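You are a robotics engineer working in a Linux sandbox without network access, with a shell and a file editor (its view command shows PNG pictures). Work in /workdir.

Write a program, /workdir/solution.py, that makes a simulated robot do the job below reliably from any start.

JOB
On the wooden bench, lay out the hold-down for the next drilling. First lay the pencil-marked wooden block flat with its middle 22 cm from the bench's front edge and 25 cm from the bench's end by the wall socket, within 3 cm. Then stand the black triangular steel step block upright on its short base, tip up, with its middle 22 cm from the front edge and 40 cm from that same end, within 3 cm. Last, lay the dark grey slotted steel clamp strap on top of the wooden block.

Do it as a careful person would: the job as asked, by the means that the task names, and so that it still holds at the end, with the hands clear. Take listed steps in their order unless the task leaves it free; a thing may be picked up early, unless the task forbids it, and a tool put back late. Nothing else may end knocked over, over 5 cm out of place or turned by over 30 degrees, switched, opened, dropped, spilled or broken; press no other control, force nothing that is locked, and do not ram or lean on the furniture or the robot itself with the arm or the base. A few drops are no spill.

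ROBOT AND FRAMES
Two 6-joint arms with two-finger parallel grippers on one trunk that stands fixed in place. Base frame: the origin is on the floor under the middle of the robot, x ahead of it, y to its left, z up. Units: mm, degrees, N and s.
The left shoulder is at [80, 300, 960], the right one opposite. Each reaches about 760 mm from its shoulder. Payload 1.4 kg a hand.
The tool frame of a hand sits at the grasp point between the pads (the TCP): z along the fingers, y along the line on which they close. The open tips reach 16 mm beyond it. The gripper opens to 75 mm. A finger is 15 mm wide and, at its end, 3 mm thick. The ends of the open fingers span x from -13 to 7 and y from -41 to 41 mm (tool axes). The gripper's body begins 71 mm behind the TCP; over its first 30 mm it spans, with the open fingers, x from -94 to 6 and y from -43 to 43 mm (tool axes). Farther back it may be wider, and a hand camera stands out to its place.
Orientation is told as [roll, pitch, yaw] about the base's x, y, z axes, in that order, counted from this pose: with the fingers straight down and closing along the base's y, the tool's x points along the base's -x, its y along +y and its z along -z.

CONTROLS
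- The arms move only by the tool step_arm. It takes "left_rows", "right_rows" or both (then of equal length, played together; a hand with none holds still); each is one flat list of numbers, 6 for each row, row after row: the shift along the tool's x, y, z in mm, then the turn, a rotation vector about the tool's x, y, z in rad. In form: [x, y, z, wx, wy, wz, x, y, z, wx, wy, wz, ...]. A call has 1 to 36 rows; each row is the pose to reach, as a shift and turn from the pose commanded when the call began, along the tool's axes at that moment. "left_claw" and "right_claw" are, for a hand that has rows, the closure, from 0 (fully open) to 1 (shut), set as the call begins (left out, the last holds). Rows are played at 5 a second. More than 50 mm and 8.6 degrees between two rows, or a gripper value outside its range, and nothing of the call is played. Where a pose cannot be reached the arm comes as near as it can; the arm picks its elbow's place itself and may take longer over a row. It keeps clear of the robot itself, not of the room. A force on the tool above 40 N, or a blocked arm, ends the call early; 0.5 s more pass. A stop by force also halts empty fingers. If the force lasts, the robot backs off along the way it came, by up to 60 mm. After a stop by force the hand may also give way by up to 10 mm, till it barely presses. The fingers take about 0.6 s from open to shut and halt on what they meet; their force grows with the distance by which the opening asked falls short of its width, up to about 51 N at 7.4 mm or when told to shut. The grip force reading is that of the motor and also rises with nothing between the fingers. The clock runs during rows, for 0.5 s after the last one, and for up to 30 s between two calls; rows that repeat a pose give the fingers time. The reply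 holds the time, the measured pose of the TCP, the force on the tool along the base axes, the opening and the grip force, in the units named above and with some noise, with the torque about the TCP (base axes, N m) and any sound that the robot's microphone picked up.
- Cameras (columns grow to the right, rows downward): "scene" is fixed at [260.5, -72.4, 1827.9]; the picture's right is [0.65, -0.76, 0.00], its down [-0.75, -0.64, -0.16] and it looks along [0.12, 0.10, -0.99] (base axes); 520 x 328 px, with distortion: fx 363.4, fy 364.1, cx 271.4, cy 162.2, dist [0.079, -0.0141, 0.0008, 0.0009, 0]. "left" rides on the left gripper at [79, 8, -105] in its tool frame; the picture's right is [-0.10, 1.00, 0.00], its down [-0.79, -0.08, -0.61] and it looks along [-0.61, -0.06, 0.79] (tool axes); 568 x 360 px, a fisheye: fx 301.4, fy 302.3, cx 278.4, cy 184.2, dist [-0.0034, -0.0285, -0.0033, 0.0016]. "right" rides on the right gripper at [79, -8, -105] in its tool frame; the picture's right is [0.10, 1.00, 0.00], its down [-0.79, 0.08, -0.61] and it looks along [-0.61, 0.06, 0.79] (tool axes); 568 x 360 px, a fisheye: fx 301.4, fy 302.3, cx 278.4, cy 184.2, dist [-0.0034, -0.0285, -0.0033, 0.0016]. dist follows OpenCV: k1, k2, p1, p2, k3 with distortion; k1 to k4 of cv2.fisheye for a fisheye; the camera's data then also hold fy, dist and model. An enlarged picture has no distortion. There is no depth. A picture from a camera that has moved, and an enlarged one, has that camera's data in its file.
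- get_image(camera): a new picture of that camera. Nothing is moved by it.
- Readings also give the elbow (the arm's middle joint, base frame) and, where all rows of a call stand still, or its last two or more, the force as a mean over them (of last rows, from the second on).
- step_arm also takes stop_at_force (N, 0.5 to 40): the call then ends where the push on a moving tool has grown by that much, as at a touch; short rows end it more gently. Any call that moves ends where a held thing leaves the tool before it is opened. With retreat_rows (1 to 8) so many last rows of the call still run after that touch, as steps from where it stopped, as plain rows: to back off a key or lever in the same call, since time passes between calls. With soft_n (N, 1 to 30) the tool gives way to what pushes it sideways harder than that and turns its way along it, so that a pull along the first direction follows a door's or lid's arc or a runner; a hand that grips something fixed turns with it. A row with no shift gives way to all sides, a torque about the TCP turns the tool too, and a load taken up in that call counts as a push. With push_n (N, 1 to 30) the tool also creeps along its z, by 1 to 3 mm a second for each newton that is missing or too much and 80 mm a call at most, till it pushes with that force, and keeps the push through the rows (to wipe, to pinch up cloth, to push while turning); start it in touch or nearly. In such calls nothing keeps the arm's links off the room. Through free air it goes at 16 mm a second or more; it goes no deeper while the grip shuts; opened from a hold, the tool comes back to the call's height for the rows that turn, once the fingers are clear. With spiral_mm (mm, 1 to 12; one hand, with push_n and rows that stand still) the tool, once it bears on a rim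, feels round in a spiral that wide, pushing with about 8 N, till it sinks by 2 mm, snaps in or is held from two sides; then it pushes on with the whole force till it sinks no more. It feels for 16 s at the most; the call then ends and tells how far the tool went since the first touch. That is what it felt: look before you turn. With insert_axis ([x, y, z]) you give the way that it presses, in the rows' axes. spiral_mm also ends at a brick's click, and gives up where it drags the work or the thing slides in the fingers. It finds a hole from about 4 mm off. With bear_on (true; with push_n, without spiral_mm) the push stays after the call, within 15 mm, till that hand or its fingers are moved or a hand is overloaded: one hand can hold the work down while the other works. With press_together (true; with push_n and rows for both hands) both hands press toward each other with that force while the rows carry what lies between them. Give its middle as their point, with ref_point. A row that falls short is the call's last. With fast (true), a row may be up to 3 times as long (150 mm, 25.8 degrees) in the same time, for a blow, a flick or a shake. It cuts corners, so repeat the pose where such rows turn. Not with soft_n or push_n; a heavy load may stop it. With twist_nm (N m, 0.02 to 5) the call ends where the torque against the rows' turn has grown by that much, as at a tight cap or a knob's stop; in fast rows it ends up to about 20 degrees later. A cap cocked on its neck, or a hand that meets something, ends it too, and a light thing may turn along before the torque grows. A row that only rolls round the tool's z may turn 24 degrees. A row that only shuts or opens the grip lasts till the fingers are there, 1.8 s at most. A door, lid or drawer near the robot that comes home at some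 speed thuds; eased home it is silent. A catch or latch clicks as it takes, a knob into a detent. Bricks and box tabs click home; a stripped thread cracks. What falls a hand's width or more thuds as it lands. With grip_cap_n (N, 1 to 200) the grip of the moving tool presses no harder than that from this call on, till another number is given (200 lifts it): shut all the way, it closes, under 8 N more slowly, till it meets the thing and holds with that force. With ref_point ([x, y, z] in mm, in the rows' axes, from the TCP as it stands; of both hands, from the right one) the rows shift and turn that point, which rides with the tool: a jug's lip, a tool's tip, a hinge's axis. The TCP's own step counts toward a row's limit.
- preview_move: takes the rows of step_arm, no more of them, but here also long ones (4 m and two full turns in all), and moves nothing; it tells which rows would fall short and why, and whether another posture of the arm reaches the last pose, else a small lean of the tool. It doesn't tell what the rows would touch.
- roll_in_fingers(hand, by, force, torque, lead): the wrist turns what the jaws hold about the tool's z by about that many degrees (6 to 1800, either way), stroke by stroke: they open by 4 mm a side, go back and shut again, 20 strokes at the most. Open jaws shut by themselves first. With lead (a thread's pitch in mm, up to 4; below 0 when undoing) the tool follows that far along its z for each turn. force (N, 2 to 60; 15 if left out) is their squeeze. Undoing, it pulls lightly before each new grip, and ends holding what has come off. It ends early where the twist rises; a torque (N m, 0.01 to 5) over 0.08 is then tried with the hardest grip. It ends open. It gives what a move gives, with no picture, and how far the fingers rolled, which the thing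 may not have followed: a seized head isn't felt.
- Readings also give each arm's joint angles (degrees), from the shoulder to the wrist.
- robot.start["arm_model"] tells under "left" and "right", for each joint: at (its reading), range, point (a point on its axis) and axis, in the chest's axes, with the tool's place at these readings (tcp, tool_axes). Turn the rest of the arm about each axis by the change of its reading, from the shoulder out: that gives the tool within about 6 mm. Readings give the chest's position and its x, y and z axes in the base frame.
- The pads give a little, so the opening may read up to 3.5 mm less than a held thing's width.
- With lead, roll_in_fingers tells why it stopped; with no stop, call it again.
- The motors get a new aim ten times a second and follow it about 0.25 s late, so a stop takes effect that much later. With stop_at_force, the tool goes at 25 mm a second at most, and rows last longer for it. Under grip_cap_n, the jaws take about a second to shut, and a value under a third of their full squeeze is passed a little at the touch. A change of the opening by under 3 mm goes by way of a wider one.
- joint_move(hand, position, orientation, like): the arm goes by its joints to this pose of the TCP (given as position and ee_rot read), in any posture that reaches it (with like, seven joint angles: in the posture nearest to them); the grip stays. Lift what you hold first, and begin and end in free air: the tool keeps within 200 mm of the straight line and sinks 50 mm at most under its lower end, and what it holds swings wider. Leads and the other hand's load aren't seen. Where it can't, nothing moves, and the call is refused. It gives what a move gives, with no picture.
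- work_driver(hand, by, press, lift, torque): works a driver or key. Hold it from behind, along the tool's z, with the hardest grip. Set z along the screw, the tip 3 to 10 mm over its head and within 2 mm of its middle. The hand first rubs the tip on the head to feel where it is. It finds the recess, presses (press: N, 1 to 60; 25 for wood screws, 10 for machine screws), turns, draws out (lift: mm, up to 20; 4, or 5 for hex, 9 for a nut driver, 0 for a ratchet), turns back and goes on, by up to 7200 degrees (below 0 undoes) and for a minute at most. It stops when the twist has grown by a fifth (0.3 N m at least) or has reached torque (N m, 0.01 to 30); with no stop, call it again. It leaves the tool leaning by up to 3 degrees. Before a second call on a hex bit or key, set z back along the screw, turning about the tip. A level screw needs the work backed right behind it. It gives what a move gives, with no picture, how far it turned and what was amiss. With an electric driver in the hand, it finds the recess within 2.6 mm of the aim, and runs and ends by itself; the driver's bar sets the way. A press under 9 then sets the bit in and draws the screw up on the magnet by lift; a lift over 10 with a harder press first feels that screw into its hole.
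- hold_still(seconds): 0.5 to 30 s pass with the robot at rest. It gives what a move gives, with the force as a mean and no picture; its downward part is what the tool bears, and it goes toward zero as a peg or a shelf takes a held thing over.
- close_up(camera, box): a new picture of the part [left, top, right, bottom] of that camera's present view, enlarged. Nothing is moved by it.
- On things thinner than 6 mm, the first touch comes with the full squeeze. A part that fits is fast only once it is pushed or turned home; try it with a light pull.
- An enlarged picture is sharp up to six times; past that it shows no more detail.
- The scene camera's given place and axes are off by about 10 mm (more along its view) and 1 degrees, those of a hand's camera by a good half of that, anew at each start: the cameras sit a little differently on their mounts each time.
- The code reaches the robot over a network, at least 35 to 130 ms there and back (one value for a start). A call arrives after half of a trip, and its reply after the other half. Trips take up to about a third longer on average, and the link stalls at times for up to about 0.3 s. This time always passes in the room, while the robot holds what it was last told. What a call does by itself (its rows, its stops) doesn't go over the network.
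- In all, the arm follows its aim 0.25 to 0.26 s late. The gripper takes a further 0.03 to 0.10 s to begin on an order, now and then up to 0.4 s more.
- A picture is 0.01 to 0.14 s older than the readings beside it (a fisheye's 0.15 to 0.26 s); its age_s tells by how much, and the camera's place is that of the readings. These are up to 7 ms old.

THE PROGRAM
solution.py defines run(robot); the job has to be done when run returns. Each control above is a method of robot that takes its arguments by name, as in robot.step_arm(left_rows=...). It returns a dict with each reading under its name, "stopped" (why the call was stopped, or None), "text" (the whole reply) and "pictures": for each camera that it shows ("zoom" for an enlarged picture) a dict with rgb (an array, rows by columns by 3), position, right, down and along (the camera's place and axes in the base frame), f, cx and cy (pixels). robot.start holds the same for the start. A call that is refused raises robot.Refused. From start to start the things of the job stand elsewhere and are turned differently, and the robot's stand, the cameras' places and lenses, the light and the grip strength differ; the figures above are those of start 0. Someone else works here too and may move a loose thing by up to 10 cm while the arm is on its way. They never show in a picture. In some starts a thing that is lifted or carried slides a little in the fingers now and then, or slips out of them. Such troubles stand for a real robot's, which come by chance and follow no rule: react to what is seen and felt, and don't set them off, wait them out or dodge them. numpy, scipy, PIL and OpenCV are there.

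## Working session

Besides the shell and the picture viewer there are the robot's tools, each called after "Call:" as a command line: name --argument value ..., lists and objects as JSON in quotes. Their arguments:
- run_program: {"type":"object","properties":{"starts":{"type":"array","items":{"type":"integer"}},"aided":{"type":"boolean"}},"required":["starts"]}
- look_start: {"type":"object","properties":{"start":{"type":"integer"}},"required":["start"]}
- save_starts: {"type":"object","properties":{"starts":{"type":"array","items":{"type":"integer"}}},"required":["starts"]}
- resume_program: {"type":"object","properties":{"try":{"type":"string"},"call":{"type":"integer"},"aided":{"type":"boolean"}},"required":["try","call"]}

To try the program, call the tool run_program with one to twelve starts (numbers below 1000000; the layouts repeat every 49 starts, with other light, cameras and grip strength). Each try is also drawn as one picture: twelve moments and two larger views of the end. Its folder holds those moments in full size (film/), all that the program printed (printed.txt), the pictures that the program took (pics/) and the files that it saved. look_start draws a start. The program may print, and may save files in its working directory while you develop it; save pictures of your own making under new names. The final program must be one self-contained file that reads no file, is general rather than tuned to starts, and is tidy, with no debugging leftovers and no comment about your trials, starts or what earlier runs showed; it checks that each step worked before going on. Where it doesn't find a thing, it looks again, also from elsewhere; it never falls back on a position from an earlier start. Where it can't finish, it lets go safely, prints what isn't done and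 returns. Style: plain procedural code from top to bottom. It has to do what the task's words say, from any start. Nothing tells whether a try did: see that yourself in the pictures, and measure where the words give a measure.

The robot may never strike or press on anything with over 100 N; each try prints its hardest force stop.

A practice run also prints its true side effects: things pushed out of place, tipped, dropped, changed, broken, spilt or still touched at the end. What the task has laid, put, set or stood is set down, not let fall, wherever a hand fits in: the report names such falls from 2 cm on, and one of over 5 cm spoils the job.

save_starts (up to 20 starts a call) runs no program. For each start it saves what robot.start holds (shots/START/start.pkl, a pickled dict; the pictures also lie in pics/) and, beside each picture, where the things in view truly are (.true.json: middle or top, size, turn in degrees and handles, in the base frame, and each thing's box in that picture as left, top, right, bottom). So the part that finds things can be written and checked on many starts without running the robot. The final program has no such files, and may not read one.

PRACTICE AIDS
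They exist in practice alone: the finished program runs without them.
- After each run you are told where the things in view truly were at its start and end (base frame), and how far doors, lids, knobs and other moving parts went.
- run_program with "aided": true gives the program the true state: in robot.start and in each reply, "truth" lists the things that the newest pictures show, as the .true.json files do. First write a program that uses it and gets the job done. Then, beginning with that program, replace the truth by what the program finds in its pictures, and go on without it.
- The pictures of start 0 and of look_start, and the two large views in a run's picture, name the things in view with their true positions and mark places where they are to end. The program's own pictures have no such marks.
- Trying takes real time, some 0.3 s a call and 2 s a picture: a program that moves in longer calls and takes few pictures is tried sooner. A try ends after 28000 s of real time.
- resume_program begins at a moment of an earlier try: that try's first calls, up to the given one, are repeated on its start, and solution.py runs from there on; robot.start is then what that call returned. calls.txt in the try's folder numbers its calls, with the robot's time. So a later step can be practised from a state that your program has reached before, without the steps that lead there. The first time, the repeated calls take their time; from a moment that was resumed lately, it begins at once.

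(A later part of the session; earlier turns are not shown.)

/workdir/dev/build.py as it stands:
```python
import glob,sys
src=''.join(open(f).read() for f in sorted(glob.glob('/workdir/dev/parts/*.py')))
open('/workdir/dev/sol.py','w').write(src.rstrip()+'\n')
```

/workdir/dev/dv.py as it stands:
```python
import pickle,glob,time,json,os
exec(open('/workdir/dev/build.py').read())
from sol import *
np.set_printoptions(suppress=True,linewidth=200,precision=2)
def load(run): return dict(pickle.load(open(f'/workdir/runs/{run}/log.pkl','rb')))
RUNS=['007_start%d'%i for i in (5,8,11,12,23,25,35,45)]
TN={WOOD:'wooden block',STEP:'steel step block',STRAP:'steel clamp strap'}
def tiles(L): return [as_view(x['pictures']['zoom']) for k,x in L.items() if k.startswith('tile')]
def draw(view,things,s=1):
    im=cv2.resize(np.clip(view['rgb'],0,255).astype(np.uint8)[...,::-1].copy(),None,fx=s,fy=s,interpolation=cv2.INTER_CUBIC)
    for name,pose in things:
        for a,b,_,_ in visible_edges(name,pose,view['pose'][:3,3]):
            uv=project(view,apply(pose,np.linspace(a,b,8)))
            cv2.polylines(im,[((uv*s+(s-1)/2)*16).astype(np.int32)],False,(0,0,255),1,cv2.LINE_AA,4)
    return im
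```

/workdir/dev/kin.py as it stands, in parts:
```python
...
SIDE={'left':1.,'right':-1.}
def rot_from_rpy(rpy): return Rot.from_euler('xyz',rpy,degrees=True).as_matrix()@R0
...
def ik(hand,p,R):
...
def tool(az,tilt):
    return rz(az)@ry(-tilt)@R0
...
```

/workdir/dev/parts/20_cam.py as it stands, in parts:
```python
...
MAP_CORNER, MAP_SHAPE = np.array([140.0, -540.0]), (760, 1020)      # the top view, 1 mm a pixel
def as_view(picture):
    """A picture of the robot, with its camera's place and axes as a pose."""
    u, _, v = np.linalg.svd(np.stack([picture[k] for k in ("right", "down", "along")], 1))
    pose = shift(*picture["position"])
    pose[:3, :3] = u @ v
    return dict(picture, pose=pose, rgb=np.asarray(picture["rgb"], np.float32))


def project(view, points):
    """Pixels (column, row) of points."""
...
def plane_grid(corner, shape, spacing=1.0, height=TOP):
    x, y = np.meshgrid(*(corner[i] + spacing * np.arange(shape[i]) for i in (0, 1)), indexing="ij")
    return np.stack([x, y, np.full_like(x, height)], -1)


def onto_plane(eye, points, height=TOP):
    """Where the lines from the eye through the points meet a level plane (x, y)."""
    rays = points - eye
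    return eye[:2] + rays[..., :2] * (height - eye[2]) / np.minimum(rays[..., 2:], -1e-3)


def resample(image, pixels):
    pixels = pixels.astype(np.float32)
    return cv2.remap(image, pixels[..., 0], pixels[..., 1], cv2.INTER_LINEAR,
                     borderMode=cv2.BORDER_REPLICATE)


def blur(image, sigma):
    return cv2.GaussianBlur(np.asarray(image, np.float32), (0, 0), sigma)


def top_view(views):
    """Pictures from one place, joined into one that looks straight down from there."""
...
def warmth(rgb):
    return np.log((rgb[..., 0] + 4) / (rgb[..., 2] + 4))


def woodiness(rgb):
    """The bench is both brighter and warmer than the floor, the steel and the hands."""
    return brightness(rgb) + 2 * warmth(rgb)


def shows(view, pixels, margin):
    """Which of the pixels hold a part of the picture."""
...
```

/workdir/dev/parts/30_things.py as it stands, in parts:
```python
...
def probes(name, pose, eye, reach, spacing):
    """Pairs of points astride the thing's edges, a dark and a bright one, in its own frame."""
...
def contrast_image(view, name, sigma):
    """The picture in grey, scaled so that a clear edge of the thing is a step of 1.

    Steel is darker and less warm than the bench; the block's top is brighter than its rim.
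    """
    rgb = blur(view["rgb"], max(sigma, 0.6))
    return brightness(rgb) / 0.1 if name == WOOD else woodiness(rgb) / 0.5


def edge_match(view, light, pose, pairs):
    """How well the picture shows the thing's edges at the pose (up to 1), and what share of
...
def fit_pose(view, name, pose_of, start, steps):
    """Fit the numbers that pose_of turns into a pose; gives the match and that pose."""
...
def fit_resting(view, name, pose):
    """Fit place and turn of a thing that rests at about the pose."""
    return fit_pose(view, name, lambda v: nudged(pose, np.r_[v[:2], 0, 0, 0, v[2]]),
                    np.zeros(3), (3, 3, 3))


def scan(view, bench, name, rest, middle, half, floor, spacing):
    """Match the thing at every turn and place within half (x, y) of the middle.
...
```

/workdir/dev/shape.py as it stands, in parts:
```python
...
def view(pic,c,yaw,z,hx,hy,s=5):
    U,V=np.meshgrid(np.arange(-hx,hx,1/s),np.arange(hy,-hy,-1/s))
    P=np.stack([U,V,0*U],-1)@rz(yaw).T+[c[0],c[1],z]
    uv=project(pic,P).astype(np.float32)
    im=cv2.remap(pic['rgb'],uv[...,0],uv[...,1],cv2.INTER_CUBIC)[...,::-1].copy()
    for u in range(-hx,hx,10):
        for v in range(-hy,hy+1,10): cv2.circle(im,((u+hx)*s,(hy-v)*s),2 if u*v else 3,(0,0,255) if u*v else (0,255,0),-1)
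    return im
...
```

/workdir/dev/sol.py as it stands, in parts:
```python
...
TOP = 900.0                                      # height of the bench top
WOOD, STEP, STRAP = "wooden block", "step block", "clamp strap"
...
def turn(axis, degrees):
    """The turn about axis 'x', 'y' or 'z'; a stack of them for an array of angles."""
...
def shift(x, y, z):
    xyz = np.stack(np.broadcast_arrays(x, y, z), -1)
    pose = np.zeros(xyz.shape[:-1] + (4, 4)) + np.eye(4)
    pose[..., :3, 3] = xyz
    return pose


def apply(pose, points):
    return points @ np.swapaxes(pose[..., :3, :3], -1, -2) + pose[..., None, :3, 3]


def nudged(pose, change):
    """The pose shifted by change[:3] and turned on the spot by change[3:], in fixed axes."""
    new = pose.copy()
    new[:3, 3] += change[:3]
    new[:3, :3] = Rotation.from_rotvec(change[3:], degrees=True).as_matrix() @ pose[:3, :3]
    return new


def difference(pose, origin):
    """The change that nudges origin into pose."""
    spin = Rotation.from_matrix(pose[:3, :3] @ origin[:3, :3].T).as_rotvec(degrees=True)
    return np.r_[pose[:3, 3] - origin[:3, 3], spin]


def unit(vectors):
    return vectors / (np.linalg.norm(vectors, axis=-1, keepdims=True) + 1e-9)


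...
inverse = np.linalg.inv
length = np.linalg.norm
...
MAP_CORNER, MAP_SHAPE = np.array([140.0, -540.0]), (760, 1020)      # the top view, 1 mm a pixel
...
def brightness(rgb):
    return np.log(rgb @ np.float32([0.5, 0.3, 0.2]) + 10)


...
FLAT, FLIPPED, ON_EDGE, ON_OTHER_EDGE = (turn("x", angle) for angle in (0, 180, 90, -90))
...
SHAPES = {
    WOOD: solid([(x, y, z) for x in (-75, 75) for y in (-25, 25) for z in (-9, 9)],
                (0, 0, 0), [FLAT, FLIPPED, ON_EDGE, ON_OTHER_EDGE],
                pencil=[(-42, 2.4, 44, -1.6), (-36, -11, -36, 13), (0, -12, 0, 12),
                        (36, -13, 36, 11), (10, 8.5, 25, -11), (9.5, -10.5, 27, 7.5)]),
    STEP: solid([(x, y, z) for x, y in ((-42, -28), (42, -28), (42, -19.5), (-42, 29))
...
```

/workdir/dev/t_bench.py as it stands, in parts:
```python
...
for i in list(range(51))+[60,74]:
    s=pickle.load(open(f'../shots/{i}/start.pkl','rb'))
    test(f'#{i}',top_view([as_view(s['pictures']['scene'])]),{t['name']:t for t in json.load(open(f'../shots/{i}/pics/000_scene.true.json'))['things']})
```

```bash
cd /workdir/dev; cat > t_scale.py <<'EOF'
from dv import *
YO={WOOD:0,STEP:0,STRAP:90}
def scaled(k): return np.diag([k,k,k,1.])
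def test(tag,tv,T):
    P={};K={}
    for n in SHAPES:
        S=T[TN[n]];c=scan(tv,shift(0,400,TOP),n,FLAT,np.array(S['centre'][:2]),(50,50),TOP,2.5)
        sc,P[n]=max([fit_resting(tv,n,p) for p in c],key=lambda x:x[0])
        sc2,Q=fit_pose(tv,n,lambda v:nudged(P[n],np.r_[v[:2],v[3],0,0,v[2]]),np.zeros(4),(2,2,1,15))
        eye=tv['pose'][:3,3]
        sc2,Q=fit_pose(tv,n,lambda v:nudged(P[n],np.r_[np.r_[v[:2],0]+(eye-P[n][:3,3])*v[3]/100,0,0,v[2]]),np.zeros(4),(2,2,1,2))
        K[n]=(length(eye-P[n][:3,3])/length(eye-Q[:3,3])-1)*100
    r=lambda a,b:(length(P[a][:2,3]-P[b][:2,3])/length(np.subtract(T[TN[a]]['centre'],T[TN[b]]['centre'])[:2])-1)*100
    return [r(WOOD,STEP),r(STEP,STRAP),r(WOOD,STRAP),K[WOOD],K[STEP],K[STRAP]]
for run in RUNS:
    L=load(run);print(run,np.round(test(run[9:],top_view(tiles(L)),{t['name']:t for t in L['start']['truth']}),1))
o=[]
for i in list(range(51))+[60,74]:
    s=pickle.load(open(f'../shots/{i}/start.pkl','rb'))
    try:o.append(test(f'#{i}',top_view([as_view(s['pictures']['scene'])]),{t['name']:t for t in json.load(open(f'../shots/{i}/pics/000_scene.true.json'))['things']}))
    except Exception as e: print(i,repr(e))
o=np.array(o);print(np.sort(o[:,2]).round(1));print(np.median(o,0))
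EOF
time python t_scale.py
```

```text
Traceback (most recent call last):
  File "/workdir/dev/t_scale.py", line 16, in <module>
    L=load(run);print(run,np.round(test(run[9:],top_view(tiles(L)),{t['name']:t for t in L['start']['truth']}),1))
                                   ~~~~^^^^^^^^^^^^^^^^^^^^^^^^^^^^^^^^^^^^^^^^^^^^^^^^^^^^^^^^^^^^^^^^^^^^^^^
  File "/workdir/dev/t_scale.py", line 8, in test
    sc,P[n]=max([fit_resting(tv,n,p) for p in c],key=lambda x:x[0])
            ~~~^^^^^^^^^^^^^^^^^^^^^^^^^^^^^^^^^^^^^^^^^^^^^^^^^^^^
ValueError: max() iterable argument is empty

real	0m1.299s
user	0m1.298s
sys	0m0.184s
```

```bash
cd /workdir/dev; sed -i 's/c=scan(tv,shift(0,400,TOP),n/c=scan(tv,shift(S["centre"][0]-100,S["centre"][1]+200,TOP),n/' t_scale.py; time python t_scale.py
```

```text
007_start5 [1.3 2.  1.8 1.8 1.3 1.1]
007_start8 [ 0.2 -1.3 -0.2  0.7 -1.2 -1.6]
007_start11 [-0.2  1.4  0.2 -0.1 -0.4 -0.6]
007_start12 [ 0.3  0.7  0.6  0.4 -0.2  0.1]
007_start23 [-2.5 -1.5 -1.5 -2.9 -2.4 -1.1]
007_start25 [-1.5 -2.3 -2.1 -1.8 -3.7 -3.3]
007_start35 [ 1.6  1.4  1.6  1.   4.4 12. ]
007_start45 [ 0.2  0.8  0.6  0.4 -0.4 -0.2]
[-3.  -3.  -2.7 -2.3 -2.1 -2.1 -1.9 -1.3 -1.2 -1.1 -1.  -1.  -0.9 -0.8 -0.8 -0.7 -0.7 -0.5 -0.5 -0.4 -0.4 -0.2  0.   0.1  0.1  0.2  0.2  0.2  0.2  0.2  0.4  0.4  0.4  0.5  0.6  0.6  0.7  0.7  0.8
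  1.   1.   1.3  1.4  1.4  1.5  1.6  1.6  1.8  1.8  2.1  2.1  2.3  2.7]
[ 0.15  0.11  0.17  0.08 -3.36 -2.12]
real	1m41.078s
user	1m39.694s
sys	0m1.944s
```

```bash
cd /workdir/dev; cat > t_v.py <<'EOF'
from dv import *
L=load('007_start35');tv=top_view(tiles(L));T={t['name']:t for t in L['start']['truth']}
c=np.array(T[TN[STRAP]]['centre'][:2])-MAP_CORNER;i,j=c.astype(int)
sl=np.s_[i-110:i+130,j-70:j+240]
rgb=tv['rgb'][sl];s=blur(rgb,.8)
n=lambda a:cv2.cvtColor(np.clip((a-a.min())/(a.max()-a.min())*255,0,255).astype(np.uint8),cv2.COLOR_GRAY2BGR)
cv2.imwrite('/tmp/a.png',cv2.resize(np.hstack([rgb.astype(np.uint8)[...,::-1],n(warmth(s)),n(woodiness(s))]),None,fx=1.7,fy=1.7,interpolation=cv2.INTER_CUBIC))
print(T[TN[STRAP]]);print(s[110,40:110:4].round().T, warmth(s)[110,40:110:4])
EOF
python t_v.py
```

```text
{'name': 'steel clamp strap', 'centre': [441.0, -163.0, 910.0], 'size': [27.0, 144.0, 20.0], 'yaw': 87.0, 'tilt': 0, 'foot_top_z': [900.0, 920.0]}
[[215. 213. 215. 213. 211. 200. 119. 135. 169. 165. 175. 112. 107. 168. 160. 185. 198. 206.]
 [189. 187. 188. 187. 187. 176. 102. 125. 158. 146. 155.  98.  92. 157. 142. 160. 172. 181.]
 [154. 153. 153. 153. 154. 144.  83. 112. 147. 122. 129.  83.  79. 147. 119. 132. 141. 150.]] [0.32 0.33 0.33 0.32 0.31 0.32 0.35 0.18 0.14 0.29 0.3  0.29 0.29 0.13 0.29 0.33 0.33 0.31]
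```

View /tmp/a.png

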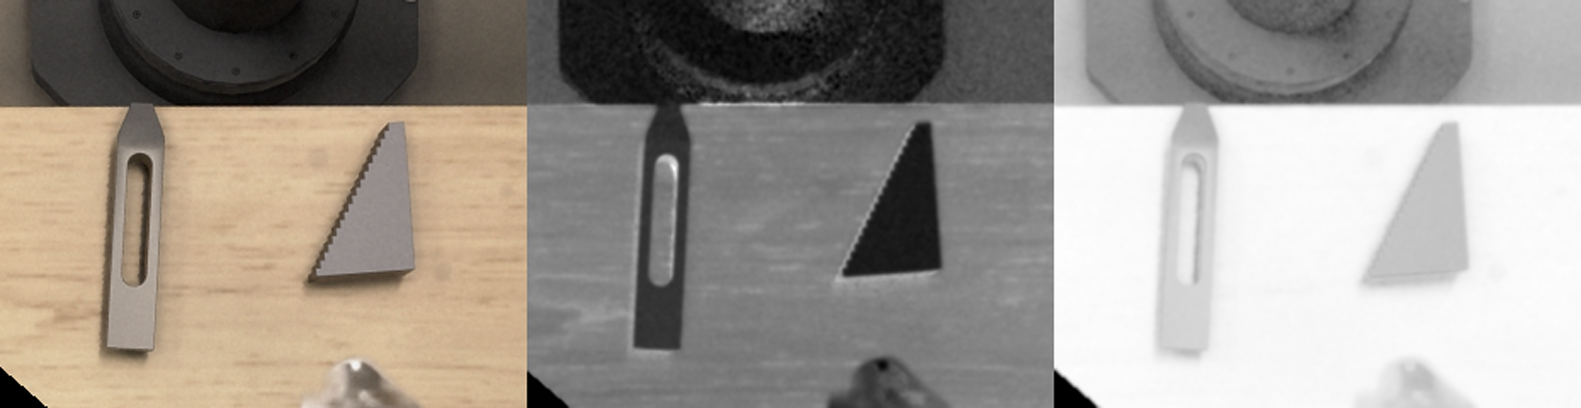

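```bash
cd /workdir/dev; cat > t_find.py <<'EOF'
from dv import *
import sol,sys
sc=float(sys.argv[1]);kw=float(sys.argv[2])
def ci(view,name,sigma):
    rgb=blur(view["rgb"],max(sigma,.6))
    return brightness(rgb)/.1 if name==WOOD else (brightness(rgb)+kw*warmth(rgb))/sc
sol.contrast_image=ci
def test(tag,tv,T):
    top=T['side bench top'];B=shift(*top['top'])@turn('z',top['yaw']+90)@shift(-323-10,750+20,0)
    o=[]
    for name in (STEP,STRAP):
        c=scan(tv,B,name,FLAT,np.array([520.,-20]),(260,440),TOP,2.5)
        f=[fit_resting(tv,name,p) for p in c]
        g=[length(p[:2,3]-T[TN[name]]['centre'][:2])<45 for s,p in f]
        o+=[max([s for (s,p),k in zip(f,g) if k]+[0]),max([s for (s,p),k in zip(f,g) if not k]+[0])]
    return o
o=[]
for run in RUNS:
    L=load(run);o.append(test(run[9:],top_view(tiles(L)),{t['name']:t for t in L['start']['truth']}))
print(sc,kw);print(np.array(o).T)
EOF
(python t_find.py .25 2 > /tmp/o1 & python t_find.py .3 3 >/tmp/o2; wait; python t_find.py .15 2 >/tmp/o3 & python t_find.py .2 1 >/tmp/o4; wait); cat /tmp/o[1-4]
```

```text
0.25 2.0
[[0.95 0.94 0.97 0.95 0.9  0.91 0.84 0.97]
 [0.   0.   0.   0.   0.54 0.54 0.6  0.45]
 [0.93 0.91 0.93 0.82 0.83 0.85 0.6  0.95]
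 [0.53 0.53 0.37 0.48 0.52 0.45 0.5  0.  ]]
0.3 3.0
[[0.92 0.91 0.96 0.96 0.85 0.87 0.83 0.96]
 [0.   0.   0.   0.   0.54 0.55 0.61 0.42]
 [0.94 0.94 0.92 0.77 0.83 0.79 0.75 0.93]
 [0.53 0.53 0.37 0.49 0.52 0.46 0.45 0.  ]]
0.15 2.0
[[0.99 0.99 1.   0.99 0.96 0.98 0.94 1.  ]
 [0.   0.   0.   0.   0.   0.   0.64 0.57]
 [0.84 0.97 0.97 0.87 0.9  0.95 0.76 0.99]
 [0.54 0.55 0.31 0.52 0.55 0.49 0.62 0.  ]]
0.2 1.0
[[0.95 0.95 0.96 0.91 0.93 0.94 0.84 0.98]
 [0.   0.44 0.51 0.5  0.55 0.55 0.6  0.49]
 [0.77 0.87 0.9  0.82 0.68 0.89 0.58 0.96]
 [0.51 0.51 0.4  0.46 0.51 0.46 0.51 0.53]]
```

```bash
cd /workdir/dev; python - <<'EOF'
import pickle
s=pickle.load(open('../shots/0/start.pkl','rb'))
print(list(s))
for h in('left','right'): print([(j['at'],j['range']) for j in s['arm_model'][h]['joints']] if 'joints' in s['arm_model'][h] else s['arm_model'][h])
EOF
sed -i 's/return brightness(rgb) + 2 \* warmth(rgb)/return brightness(rgb) + 3 * warmth(rgb)/' parts/20_cam.py
sed -i 's#woodiness(rgb) / 0.5#woodiness(rgb) / 0.25#' parts/30_things.py
cat > parts/35_hand_cam.py <<'EOF'
# ---------------------------------------------------------------- where a hand truly is

# The outline of an open finger as the hand's camera sees it (tool frame), around the metal.
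FINGER_OUTLINE = np.array([(6.5, 60, -46), (6.5, 44.5, -12), (6.5, 40, 16), (6.5, 37.5, 16),
                           (-4, 37.5, 16), (-39, 37.5, -32)])


def fit_mount(view, mount):
    """The camera's pose in the tool frame, shifted till the open fingers fit; and the match."""
    dark, bright = [], []
    for side in (1, -1):
        outline = FINGER_OUTLINE * (1, side, 1)
        for start, end in zip(outline, outline[1:]):
            count = int(4 + length(end - start) / 5)
            points = start + (end - start) * ((np.arange(count) + 0.5) / count)[:, None]
            across = side * unit(np.cross(end - start, start - mount[:3, 3]))
            dark.append(points + across)
            bright.append(points - across)
    dark, bright = np.vstack(dark), np.vstack(bright)
    best = np.zeros(3)
    for spacing, count in ((2.5, 8), (1.0, 3), (0.3, 4)):
        widen = (bright - dark) * max(spacing - 1, 0) / 2
        steps = spacing * np.arange(-count, count + 1)
        shifts = best + np.stack(np.meshgrid(steps, steps, steps), -1).reshape(-1, 1, 3)
        light = brightness(blur(view["rgb"], max(spacing, 0.7)))
        inner, outer = (resample(light, project(dict(view, pose=mount), points - shifts))
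                        for points in (dark - widen, bright + widen))
        match = np.tanh((outer - inner) / 0.5).mean(1)
        best = shifts[match.argmax(), 0]
    return match.max(), shift(*best) @ mount


def without_things(view, places, margin=6):
    """The view with the things, and a margin round them, marked as not seen."""
    seen = view.get("seen", np.ones(view["rgb"].shape[:2], bool)).astype(np.uint8)
    for name, pose in places.items():
        corners = SHAPES[name].corners
        pixels = project(view, apply(pose, corners + margin * np.sign(corners)))
        cv2.fillConvexPoly(seen, cv2.convexHull(pixels.astype(np.int32)), 0)
    return dict(view, seen=seen > 0)


def grain(rgb, seen):
    """The fine pattern of the bare wood, evened out, and where there is bare wood."""
    score = woodiness(blur(rgb, 1.5))
    bare = seen & (score > np.percentile(score[seen], 75) - 0.7)
    bare = cv2.erode(bare.astype(np.float32), np.ones((5, 5)))
    light = np.log(rgb @ np.float32([0, 0.3, 0.7]) + 8)

    def mean(image, sigma):
        return blur(image * bare, sigma) / (blur(bare, sigma) + 1e-3)

    fine = (mean(light, 1) - mean(light, 4)) * bare
    strength = np.sqrt(mean(fine ** 2, 6))
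    return fine / (strength + 0.5 * strength.sum() / (bare.sum() + 1) + 1e-4), bare


def matched_patches(map_grain, view, half, search, stride):
    """Rows of (x, y) of a patch of bench by the view's pose and (x, y) of it in the top view."""
    grid = plane_grid(MAP_CORNER, MAP_SHAPE)
    rays = grid - view["pose"][:3, 3]
    pixels = project(view, grid)
    sharp = (rays ** 2).sum(-1) < 3 * view["f"] * (view["pose"][2, 3] - TOP)
    seen = shows(view, pixels, 2) & sharp & (unit(rays) @ view["pose"][:3, 2] > 0.45)
    if not seen.any():
        return np.zeros((0, 4))
    pattern, bare = grain(resample(blur(view["rgb"], 0.7), pixels), seen)
    padded, size = np.pad(map_grain, search), 2 * half + 1
    cover = cv2.blur(bare, (size, size))[half:-half:stride, half:-half:stride]
    matches = []
    for i, j in stride * np.argwhere(cover > 0.8):
        score = cv2.matchTemplate(padded[i:i + size + 2 * search, j:j + size + 2 * search],
                                  pattern[i:i + size, j:j + size], cv2.TM_CCORR_NORMED)
        a, b = np.unravel_index(score.argmax(), score.shape)
        if 0 < min(a, b) and max(a, b) < 2 * search:
            fine = [0.5 * (s[0] - s[2]) / (s[0] + s[2] - 2 * s[1] - 1e-9)
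                    for s in (score[a - 1:a + 2, b], score[a, b - 1:b + 2])]
            here = MAP_CORNER + (i + half, j + half)
            matches.append(np.r_[here, here + (a - search, b - search) + fine])
    return np.array(matches).reshape(-1, 4)


def locate_camera(map_grain, view):
    """The true pose of a hand's camera, from the grain in its picture; None if it fits nowhere."""
    guess = pose = view["pose"]
    for half, search, stride, slack in ((20, 55, 12, 3), (16, 12, 10, 2), (14, 4, 10, 1.5)):
        matches = matched_patches(map_grain, dict(view, pose=pose), half, search, stride)
        if len(matches) < 15:
            return None
        _, agree = cv2.findHomography(matches[:, :2], matches[:, 2:], cv2.RANSAC, slack,
                                      maxIters=20000, confidence=0.999)
        good = matches[agree.ravel() > 0]
        own = apply(inverse(pose), np.c_[good[:, :2], np.full(len(good), TOP)])

        def misses(change):
            trial = nudged(guess, change)
            return np.r_[(onto_plane(trial[:3, 3], apply(trial, own)) - good[:, 2:]).ravel(),
                         change / (20, 20, 10, 4, 4, 4)]

        fit = least_squares(misses, difference(pose, guess), loss="soft_l1")
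        pose = nudged(guess, fit.x)
    fitting = (length(fit.fun[:-6].reshape(-1, 2), axis=1) < slack).sum()
    return pose if fitting >= max(25, 0.4 * len(matches)) else None


EOF
cat > t_mount.py <<'EOF'
from dv import *
from kin import rot_from_rpy
def tcp(s,h):
    T=shift(*s[h+'_position']);T[:3,:3]=rot_from_rpy(s[h+'_ee_rot']);return T
al=[]
for run in RUNS:
    L=load(run);s=L['start'];print(run[9:],end=' ')
    for k in [k for k in L if k[0]=='h']:
        (h,p),=L[k]['pictures'].items();v=as_view(p)
        M=inverse(tcp(s,h))@as_view(s['pictures'][h])['pose']
        sc,M2=fit_mount(v,M)
        if k in('h0','h3','h5','h8'):print('%s %.2f'%(h[0],sc),(M2-M)[:3,3].round(1),end=' ')
    print()
for h in SIDE:
  al=[]
  for i in range(51):
    s=pickle.load(open(f'../shots/{i}/start.pkl','rb'));v=as_view(s['pictures'][h])
    M=inverse(tcp(s,h))@v['pose'];sc,M2=fit_mount(v,M);al.append(np.r_[sc,(M2-M)[:3,3]])
  al=np.array(al);g=al[:,0]>.5;print(h,g.sum(),al[g].mean(0),al[g].std(0),abs(al[g]).max(0))
EOF
time python t_mount.py
```

```text
['stopped', 'text', 't', 'left_position', 'left_ee_rot', 'left_wrist_force', 'left_wrist_torque', 'left_grip_width', 'left_grasp_force', 'left_joint angles', 'left_elbow', 'right_position', 'right_ee_rot', 'right_wrist_force', 'right_wrist_torque', 'right_grip_width', 'right_grasp_force', 'right_joint angles', 'right_elbow', 'chest position', 'chest axes', 'pictures', 'arm_model']
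{'at': [0.16, 7.77, 0.0, 117.89, 54.31, 90.33, -0.13], 'range': [[-148.0, 173.0], [-88.0, 118.0], [0.0, 0.0], [2.0, 175.0], [-88.0, 88.0], [2.0, 178.0], [-118.0, 118.0]], 'point': [[60.0, 300.0, -40.9], [80.0, 299.9, 0.0], [80.0, 299.9, 0.0], [115.7, 299.8, 261.6], [349.7, 299.2, 167.5], [389.3, 299.1, 93.5], [349.8, 299.4, 58.2]], 'axis': [[0.0, 0.0, -1.0], [0.0027, 1.0, 0.0], [0.0, 0.0, 0.0], [0.0027, 1.0, 0.0], [0.0027, 1.0, 0.0], [1.0, -0.0027, 0.0006], [-0.0006, -0.0058, 1.0]], 'slides': [False, False, False, False, False, False, False], 'tcp': [305.9, 300.4, -72.8], 'tool_axes': [[-1.0, 0.0051, -0.0006], [0.0051, 1.0, 0.0058], [0.0006, 0.0058, -1.0]]}
{'at': [-0.24, 8.02, 0.0, 118.42, 54.09, 90.21, -0.26], 'range': [[-148.0, 173.0], [-88.0, 118.0], [0.0, 0.0], [2.0, 175.0], [-88.0, 88.0], [2.0, 178.0], [-118.0, 118.0]], 'point': [[60.0, -300.0, -40.9], [80.0, -300.1, 0.0], [80.0, -300.1, 0.0], [116.8, -300.2, 261.4], [349.6, -301.2, 164.2], [388.4, -301.4, 89.8], [348.6, -301.4, 54.9]], 'axis': [[0.0, 0.0, 1.0], [0.0042, 1.0, 0.0], [0.0, 0.0, 0.0], [0.0042, 1.0, 0.0], [0.0042, 1.0, 0.0], [-1.0, 0.0042, 0.0093], [-0.0093, -0.0037, -1.0]], 'slides': [False, False, False, False, False, False, False], 'tcp': [303.3, -301.9, -75.7], 'tool_axes': [[-1.0, -0.0004, 0.0093], [-0.0004, 1.0, -0.0037], [-0.0093, -0.0037, -1.0]]}
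5 l 0.97 [ 2.5 -0.3 -5.2] l 0.97 [ 2.8 -0.3 -5.5] r 0.97 [-6.8  0.3  8.3] r 0.91 [-6.8  0.3  8.6] 
8 l 0.98 [ 3.5 -2.5 -1.1] l 0.97 [ 3.2 -2.5 -0.8] r 0.81 [-1.5  2.5  1.2] r 0.95 [-1.9  2.2  1.1] 
11 l 0.92 [-2.8  1.9 10.8] r 0.95 [ 3.4  1.8 -4.2] r 0.94 [ 3.1  1.8 -4.2] 
12 l 0.86 [1.5 1.3 2.4] l 0.91 [1.5 1.3 2.7] r 0.96 [-2.8  0.   2.3] r 0.97 [-2.5  0.   2.7] 
23 l 0.97 [-5. -5. -1.] l 0.98 [-5.  -5.  -1.6] r 0.95 [-4.4  1.8 -1.7] r 0.97 [-4.   1.8 -2.3] 
25 l 0.92 [-2.2  1.3  7.1] l 0.96 [-2.5  1.3  7.7] r 0.84 [ 6.3 -1.5 -9.1] r 0.88 [ 6.6 -1.8 -9.7] 
35 l 0.96 [-13.7   2.8  11.7] l 0.98 [-13.8   3.1  12.1] r 0.95 [ 1.5  0.  -1.2] r 0.96 [ 1.3  0.3 -0.2] 
45 l 0.95 [3.5 0.7 3.9] l 0.97 [3.8 1.  3.3] r 0.93 [ 0.7 -0.3 -2.7] r 0.98 [ 1.  -0.3 -3.6] 
left 49 [ 0.64 -0.88  0.33  2.62] [0.1  5.59 3.31 6.23] [ 0.89 13.8   8.5  14.5 ]
right 41 [ 0.6  -0.61  0.75  1.3 ] [0.12 6.08 3.47 6.75] [ 0.94 16.2  10.   18.3 ]
real	0m19.205s
user	0m15.356s
sys	0m4.613s
```

```bash
cd /workdir/dev; cat > t_reg.py <<'EOF'
from dv import *
from kin import rot_from_rpy
def tcp(s,h):
    T=shift(*s[h+'_position']);T[:3,:3]=rot_from_rpy(s[h+'_ee_rot']);return T
res={}
for run in RUNS:
    L=load(run);s=L['start'];tv=top_view(tiles(L));T={t['name']:t for t in s['truth']}
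    places={}
    for n in SHAPES:
        S=T[TN[n]];c=scan(tv,shift(S["centre"][0]-100,S["centre"][1]+200,TOP),n,FLAT,np.array(S['centre'][:2]),(50,50),TOP,2.5)
        places[n]=max([fit_resting(tv,n,p) for p in c],key=lambda x:x[0])[1]
    G,_=grain(tv['rgb'],without_things(tv,places)['seen'])
    for k in [k for k in L if k[0]=='h']:
        (h,p),=L[k]['pictures'].items();v=as_view(p)
        M=inverse(tcp(s,h))@as_view(s['pictures'][h])['pose']
        sc,M2=fit_mount(v,M);t=time.time()
        C=locate_camera(G,v)
        if C is None: print(run,k,'FAIL');continue
        res[run,k]=(h,v['pose']@inverse(M),C@inverse(M2),C)
        n={'h1':WOOD,'h3':STEP,'h4':STEP,'h8':STEP,'h6':STRAP}.get(k)
        if n:
            vv=dict(v,pose=C);s0=edge_match(vv,contrast_image(vv,n,1),places[n],probes(n,places[n],C[:3,3],1.5,3))
            sc,P=fit_resting(vv,n,places[n]);print(run[9:],k,n[:5],'%.2f %.2f'%(sc,s0[1]),difference(P,places[n])[[0,1,5]].round(1),end=' | ')
    print()
pickle.dump(res,open('reg.pkl','wb'))
EOF
time python t_reg.py
```

```text
5 h1 woode 0.73 0.84 [ 1.4  0.1 -0.2] | 5 h3 step  1.00 0.87 [ 1.4 -1.5  0.3] | 5 h4 step  1.00 0.91 [ 2.1 -1.3 -0.3] | 5 h6 clamp 0.99 0.56 [-1.8  0.6  1.3] | 5 h8 step  1.00 0.73 [ 1.5 -0.1  0.1] | 
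8 h1 woode 0.56 0.82 [ 1.6 -0.1 -0.1] | 8 h3 step  0.95 1.00 [ 0.9 -0.2  0.1] | 8 h4 step  1.00 0.80 [0.9 0.4 0.5] | 8 h6 clamp 0.93 0.53 [ 1.1 -4.   0.4] | 007_start8 h7 FAIL
8 h8 step  1.00 0.67 [0.4 0.5 0.2] | 
11 h1 woode 0.72 0.78 [ 1.1  0.8 -0.4] | 11 h3 step  1.00 0.52 [ 0.2 -1.2  2. ] | 11 h4 step  1.00 0.71 [-0.6 -0.4  0.4] | 11 h6 clamp 0.81 0.91 [ 2.7  0.  -0.3] | 
12 h1 woode 0.70 0.68 [ 1.2 -0.2 -0.3] | 12 h3 step  1.00 0.72 [-0.5  0.6 -0.2] | 12 h4 step  1.00 0.77 [0.9 0.  0.2] | 12 h6 clamp 1.00 0.51 [-2.2 -0.4 -2.1] | 12 h8 step  1.00 0.81 [ 0.7  0.4 -0.2] | 
23 h1 woode 0.74 0.76 [ 1.4 -0.2 -0.4] | 23 h3 step  0.99 0.80 [-2.2 -0.2  0.1] | 007_start23 h4 FAIL
23 h6 clamp 0.93 0.55 [-2.9  5.4  1. ] | 23 h8 step  1.00 0.74 [-3.1  0.7  0.1] | 
25 h1 woode 0.71 0.71 [ 0.7  0.2 -0.3] | 25 h3 step  0.99 0.81 [-1.8 -0.6  0. ] | 25 h4 step  1.00 0.79 [-1.8 -0.6  0.2] | 25 h6 clamp 1.00 0.58 [-5.6 -3.1  0.1] | 25 h8 step  0.99 0.88 [-1.5 -0.5  0.9] | 
35 h1 woode 0.64 0.67 [ 2.1 -0.2 -0.4] | 35 h3 step  1.00 0.68 [-3.4  0.8 -0.6] | 35 h4 step  1.00 0.69 [-2.  -0.   0.3] | 35 h6 clamp 0.98 0.63 [-7.   1.   0.4] | 35 h8 step  1.00 0.84 [-1.5  0.6  0. ] | 
45 h1 woode 0.73 0.73 [ 1.3 -0.1 -0.3] | 45 h3 step  1.00 0.72 [-0.9 -0.8  0.9] | 45 h4 step  0.20 0.80 [44.6 12.1  9.8] | 45 h6 clamp 1.00 0.69 [-0.7  0.2  0. ] | 45 h8 step  0.08 0.86 [-28.3   3.9  28.1] | 
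real	1m57.068s
user	1m55.212s
sys	0m3.800s
```

```bash
cd /workdir/dev; cat > parts/15_arm.py <<'EOF'
# ---------------------------------------------------------------- the arm's geometry

# Joints: turn, shoulder, elbow bend, wrist pitch, wrist yaw, roll.
LOWEST_JOINTS = np.array([-140, -80, 0, -74, -88, -118])
HIGHEST_JOINTS = np.array([140, 118, 161, 101.7, 88, 118])
UPPER_ARM, FOREARM, WRIST, WRIST_TO_TCP = 264.0, 252.2, 74.0, (44.0, 0.0, 166.3)
STIFFNESS = np.array([80, 80, 80, 10, 10, 10]) * 1e3      # N mm a radian
STICKING = np.array([0.15, 0.4, 0.4, 0.4, 0.3, 0.2])      # how far friction holds a joint back


def shoulder(side):
    return np.array([60.0, 300.0 * SIDE[side], 960.0])


def tool_at(side, joints):
    q = np.moveaxis(joints, -1, 0)
    return (shift(*shoulder(side)) @ turn("z", q[0]) @ shift(20, 0, 0) @ turn("y", q[1])
            @ shift(0, 0, UPPER_ARM) @ turn("y", q[2]) @ shift(0, 0, FOREARM) @ turn("y", q[3])
            @ shift(0, 0, WRIST) @ turn("x", -q[4]) @ turn("z", q[5]) @ shift(*WRIST_TO_TCP))


def joints_for(side, tool):
    """The joint angles for tool poses. Out of reach, the elbow's bend is 0."""
    x, y, z, place = np.moveaxis(tool[..., :3, :], -1, 0)
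    wrist = place - WRIST_TO_TCP[0] * x - WRIST_TO_TCP[2] * z - shoulder(side)
    out = unit(wrist * (1, 1, 0))
    pitch = np.arctan2((z * out).sum(-1), z[..., 2]) % (2 * np.pi)
    yaw = np.arcsin(np.clip(np.cross(out, z)[..., 2], -1, 1))
    ahead = length(wrist[..., :2], axis=-1) - 20 - WRIST * np.sin(pitch)
    above = wrist[..., 2] - WRIST * np.cos(pitch)
    bend = np.arccos(np.clip((ahead ** 2 + above ** 2 - UPPER_ARM ** 2 - FOREARM ** 2)
                             / (2 * UPPER_ARM * FOREARM), -1, 1))
    lean = np.arctan2(ahead, above) - np.arctan2(FOREARM * np.sin(bend),
                                                 UPPER_ARM + FOREARM * np.cos(bend))
    unrolled = np.cos(pitch)[..., None] * out - np.sin(pitch)[..., None] * (0, 0, 1)
    roll = np.arctan2(-(y * unrolled).sum(-1), (x * unrolled).sum(-1))
    return np.degrees(np.stack([np.arctan2(out[..., 1], out[..., 0]), lean, bend,
                                pitch - lean - bend, yaw, roll], -1))


def joint_room(joints):
    """Degrees to the nearest limit; an elbow that is nearly straight counts as at its limit."""
    room = np.minimum(joints - LOWEST_JOINTS, HIGHEST_JOINTS - joints)
    room[..., 2] = np.minimum(room[..., 2], (joints[..., 2] - 14) / 2.5)
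    return room.min(-1)


def levers(side, joints, point):
    """How far a point of the tool rises (mm a radian) as each joint turns."""
    moved = tool_at(side, joints[..., None, :] + np.vstack([np.zeros(6), 0.01 * np.eye(6)]))
    heights = moved[..., 2, :] @ np.r_[point, 1]
    return (heights[..., 1:] - heights[..., :1]) / np.radians(0.01)


def aimed(place, azimuth, tilt):
    """The tool pointing down and, by the tilt, toward the azimuth, with its camera underneath."""
    return shift(*place) @ turn("z", azimuth) @ turn("y", 180 - np.asarray(tilt))


EOF
cat > t_corr.py <<'EOF'
from dv import *
import kin
T=aimed((450,50,930),20,40);print(joints_for('left',T),kin.ik('left',T[:3,3],T[:3,:3])[0],abs(tool_at('left',joints_for('left',T))-T).max(),abs(T[:3,:3]-kin.tool(20,40)).max())
res=pickle.load(open('reg.pkl','rb'))
def model(x,h,q):
    o=x[6:12] if h=='left' else x[12:18]
    tau=levers(h,q,(-30,0,-90))/300
    g=x[18:24] if h=='left' else x[24:30]
    W=nudged(shift(500,0,TOP),x[:6])@shift(-500,0,-TOP)
    return W@tool_at(h,q+o+g*tau)
def fit(D,sg):
    sig=np.r_[20,20,3,1,1,1,[.7,1,1,2.5,2.5,2.5]*2,[sg]*12]
    f=lambda x:np.r_[np.concatenate([difference(t,model(x,h,q))/(2,2,2,.5,.5,.5) for h,q,t in D]),x/sig]
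    return least_squares(f,np.zeros(30)).x
E={k:[] for k in('last_tool','last_world','joint','joint1')}
for run in RUNS:
    D=[(h,joints_for(h,r),t) for (rn,k),(h,r,t,C) in res.items() if rn==run]
    x=fit(D,.001);r=np.array([difference(t,model(x,h,q)) for h,q,t in D])
    x2=fit(D,1);r2=np.array([difference(t,model(x2,h,q)) for h,q,t in D])
    print(run[9:],x[6:18].round(1),r.std(0).round(1),r2.std(0).round(1))
    for i,(h,q,t) in enumerate(D):
        x1=fit([D[i]],.001)
        for j,(h2,q2,t2) in enumerate(D):
            if h2!=h or i==j: continue
            r,r2=tool_at(h,q),tool_at(h,q2)
            p=r2@inverse(r)@t;p[:3,3]=r2[:3,3]+t[:3,3]-r[:3,3];E['last_tool'].append(difference(t2,p))
            E['last_world'].append(difference(t2,nudged(r2,difference(t,r))))
            E['joint1'].append(difference(t2,model(x1,h,q2)))
        x=fit(D[:i]+D[i+1:],.001);E['joint'].append(difference(t,model(x,h,q)))
for k,v in E.items(): print(k,np.sqrt(np.mean(np.square(v),0)),abs(np.array(v)).max(0))
EOF
time python t_corr.py
```

```text
[-40.57  28.36  70.36  58.87  34.04 -53.63] [ 40.57  28.36  -0.    84.12  45.11 124.04  53.63] 2.3283064365386963e-10 2.220446049250313e-16
5 [ 1.9  0.9 -0.4  4.3 -0.1  2.   0.1 -0.3 -0.1 -0.1  1.9 -2.8] [1.  1.3 1.3 0.2 0.2 0.2] [0.9 1.2 1.2 0.2 0.2 0.2]
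8 [ 0.3  0.2 -0.1  0.5  0.1 -3.   0.7 -1.3  0.9 -2.7 -0.   3.6] [1.6 3.4 1.2 0.2 0.2 0.3] [1.3 3.1 1.4 0.2 0.2 0.3]
11 [-0.1 -1.   0.6 -0.9 -2.6 -3.3 -1.7  0.5 -0.   2.2  0.7 -1.1] [0.8 1.  0.6 0.2 0.3 0.3] [0.6 0.9 0.6 0.2 0.3 0.2]
12 [-1.3 -0.1 -0.  -2.   1.9  0.6 -1.   0.6 -0.6  0.8  0.   0.9] [1.  1.  1.1 0.2 0.2 0.1] [1.  1.  0.9 0.1 0.2 0.1]
23 [-0.9  1.1  0.6  2.3  1.5  4.9  1.5  0.2 -0.   2.1 -2.7 -1.4] [2.2 2.4 1.2 0.3 0.2 0.2] [2.1 2.4 1.3 0.3 0.2 0.2]
25 [ 0.9  0.6 -0.3  0.5 -0.4  1.4  1.9 -0.1  0.  -3.2 -1.5 -1.8] [2.  1.9 1.5 0.2 0.4 0.2] [2.  1.8 1.1 0.1 0.3 0.2]
35 [ 0.3  0.6 -0.5  0.3  0.9  1.4 -0.5  0.3 -0.1  0.   0.1  1.4] [0.5 1.5 1.3 0.3 0.2 0.1] [0.6 1.5 1.1 0.3 0.2 0.1]
45 [-2.1  0.3 -0.  -0.7  2.8 -2.1 -0.9  1.3 -0.4  3.6 -2.3  1.9] [1.7 1.2 1.4 0.2 0.2 0.2] [1.7 1.2 1.5 0.2 0.1 0.2]
last_tool [3.23 3.8  3.18 1.63 1.42 0.49] [ 8.75 10.75  9.68  7.27  7.09  1.84]
last_world [3.23 3.8  3.18 1.03 0.93 0.57] [ 8.75 10.75  9.68  3.57  3.31  2.86]
joint [2.14 2.79 2.01 0.35 0.35 0.24] [ 5.94 12.02  5.14  0.92  1.43  0.97]
joint1 [2.88 3.08 2.49 0.47 0.42 0.24] [ 8.75 13.7   7.14  1.4   2.14  1.17]
real	1m25.049s
user	1m25.013s
sys	0m0.089s
```

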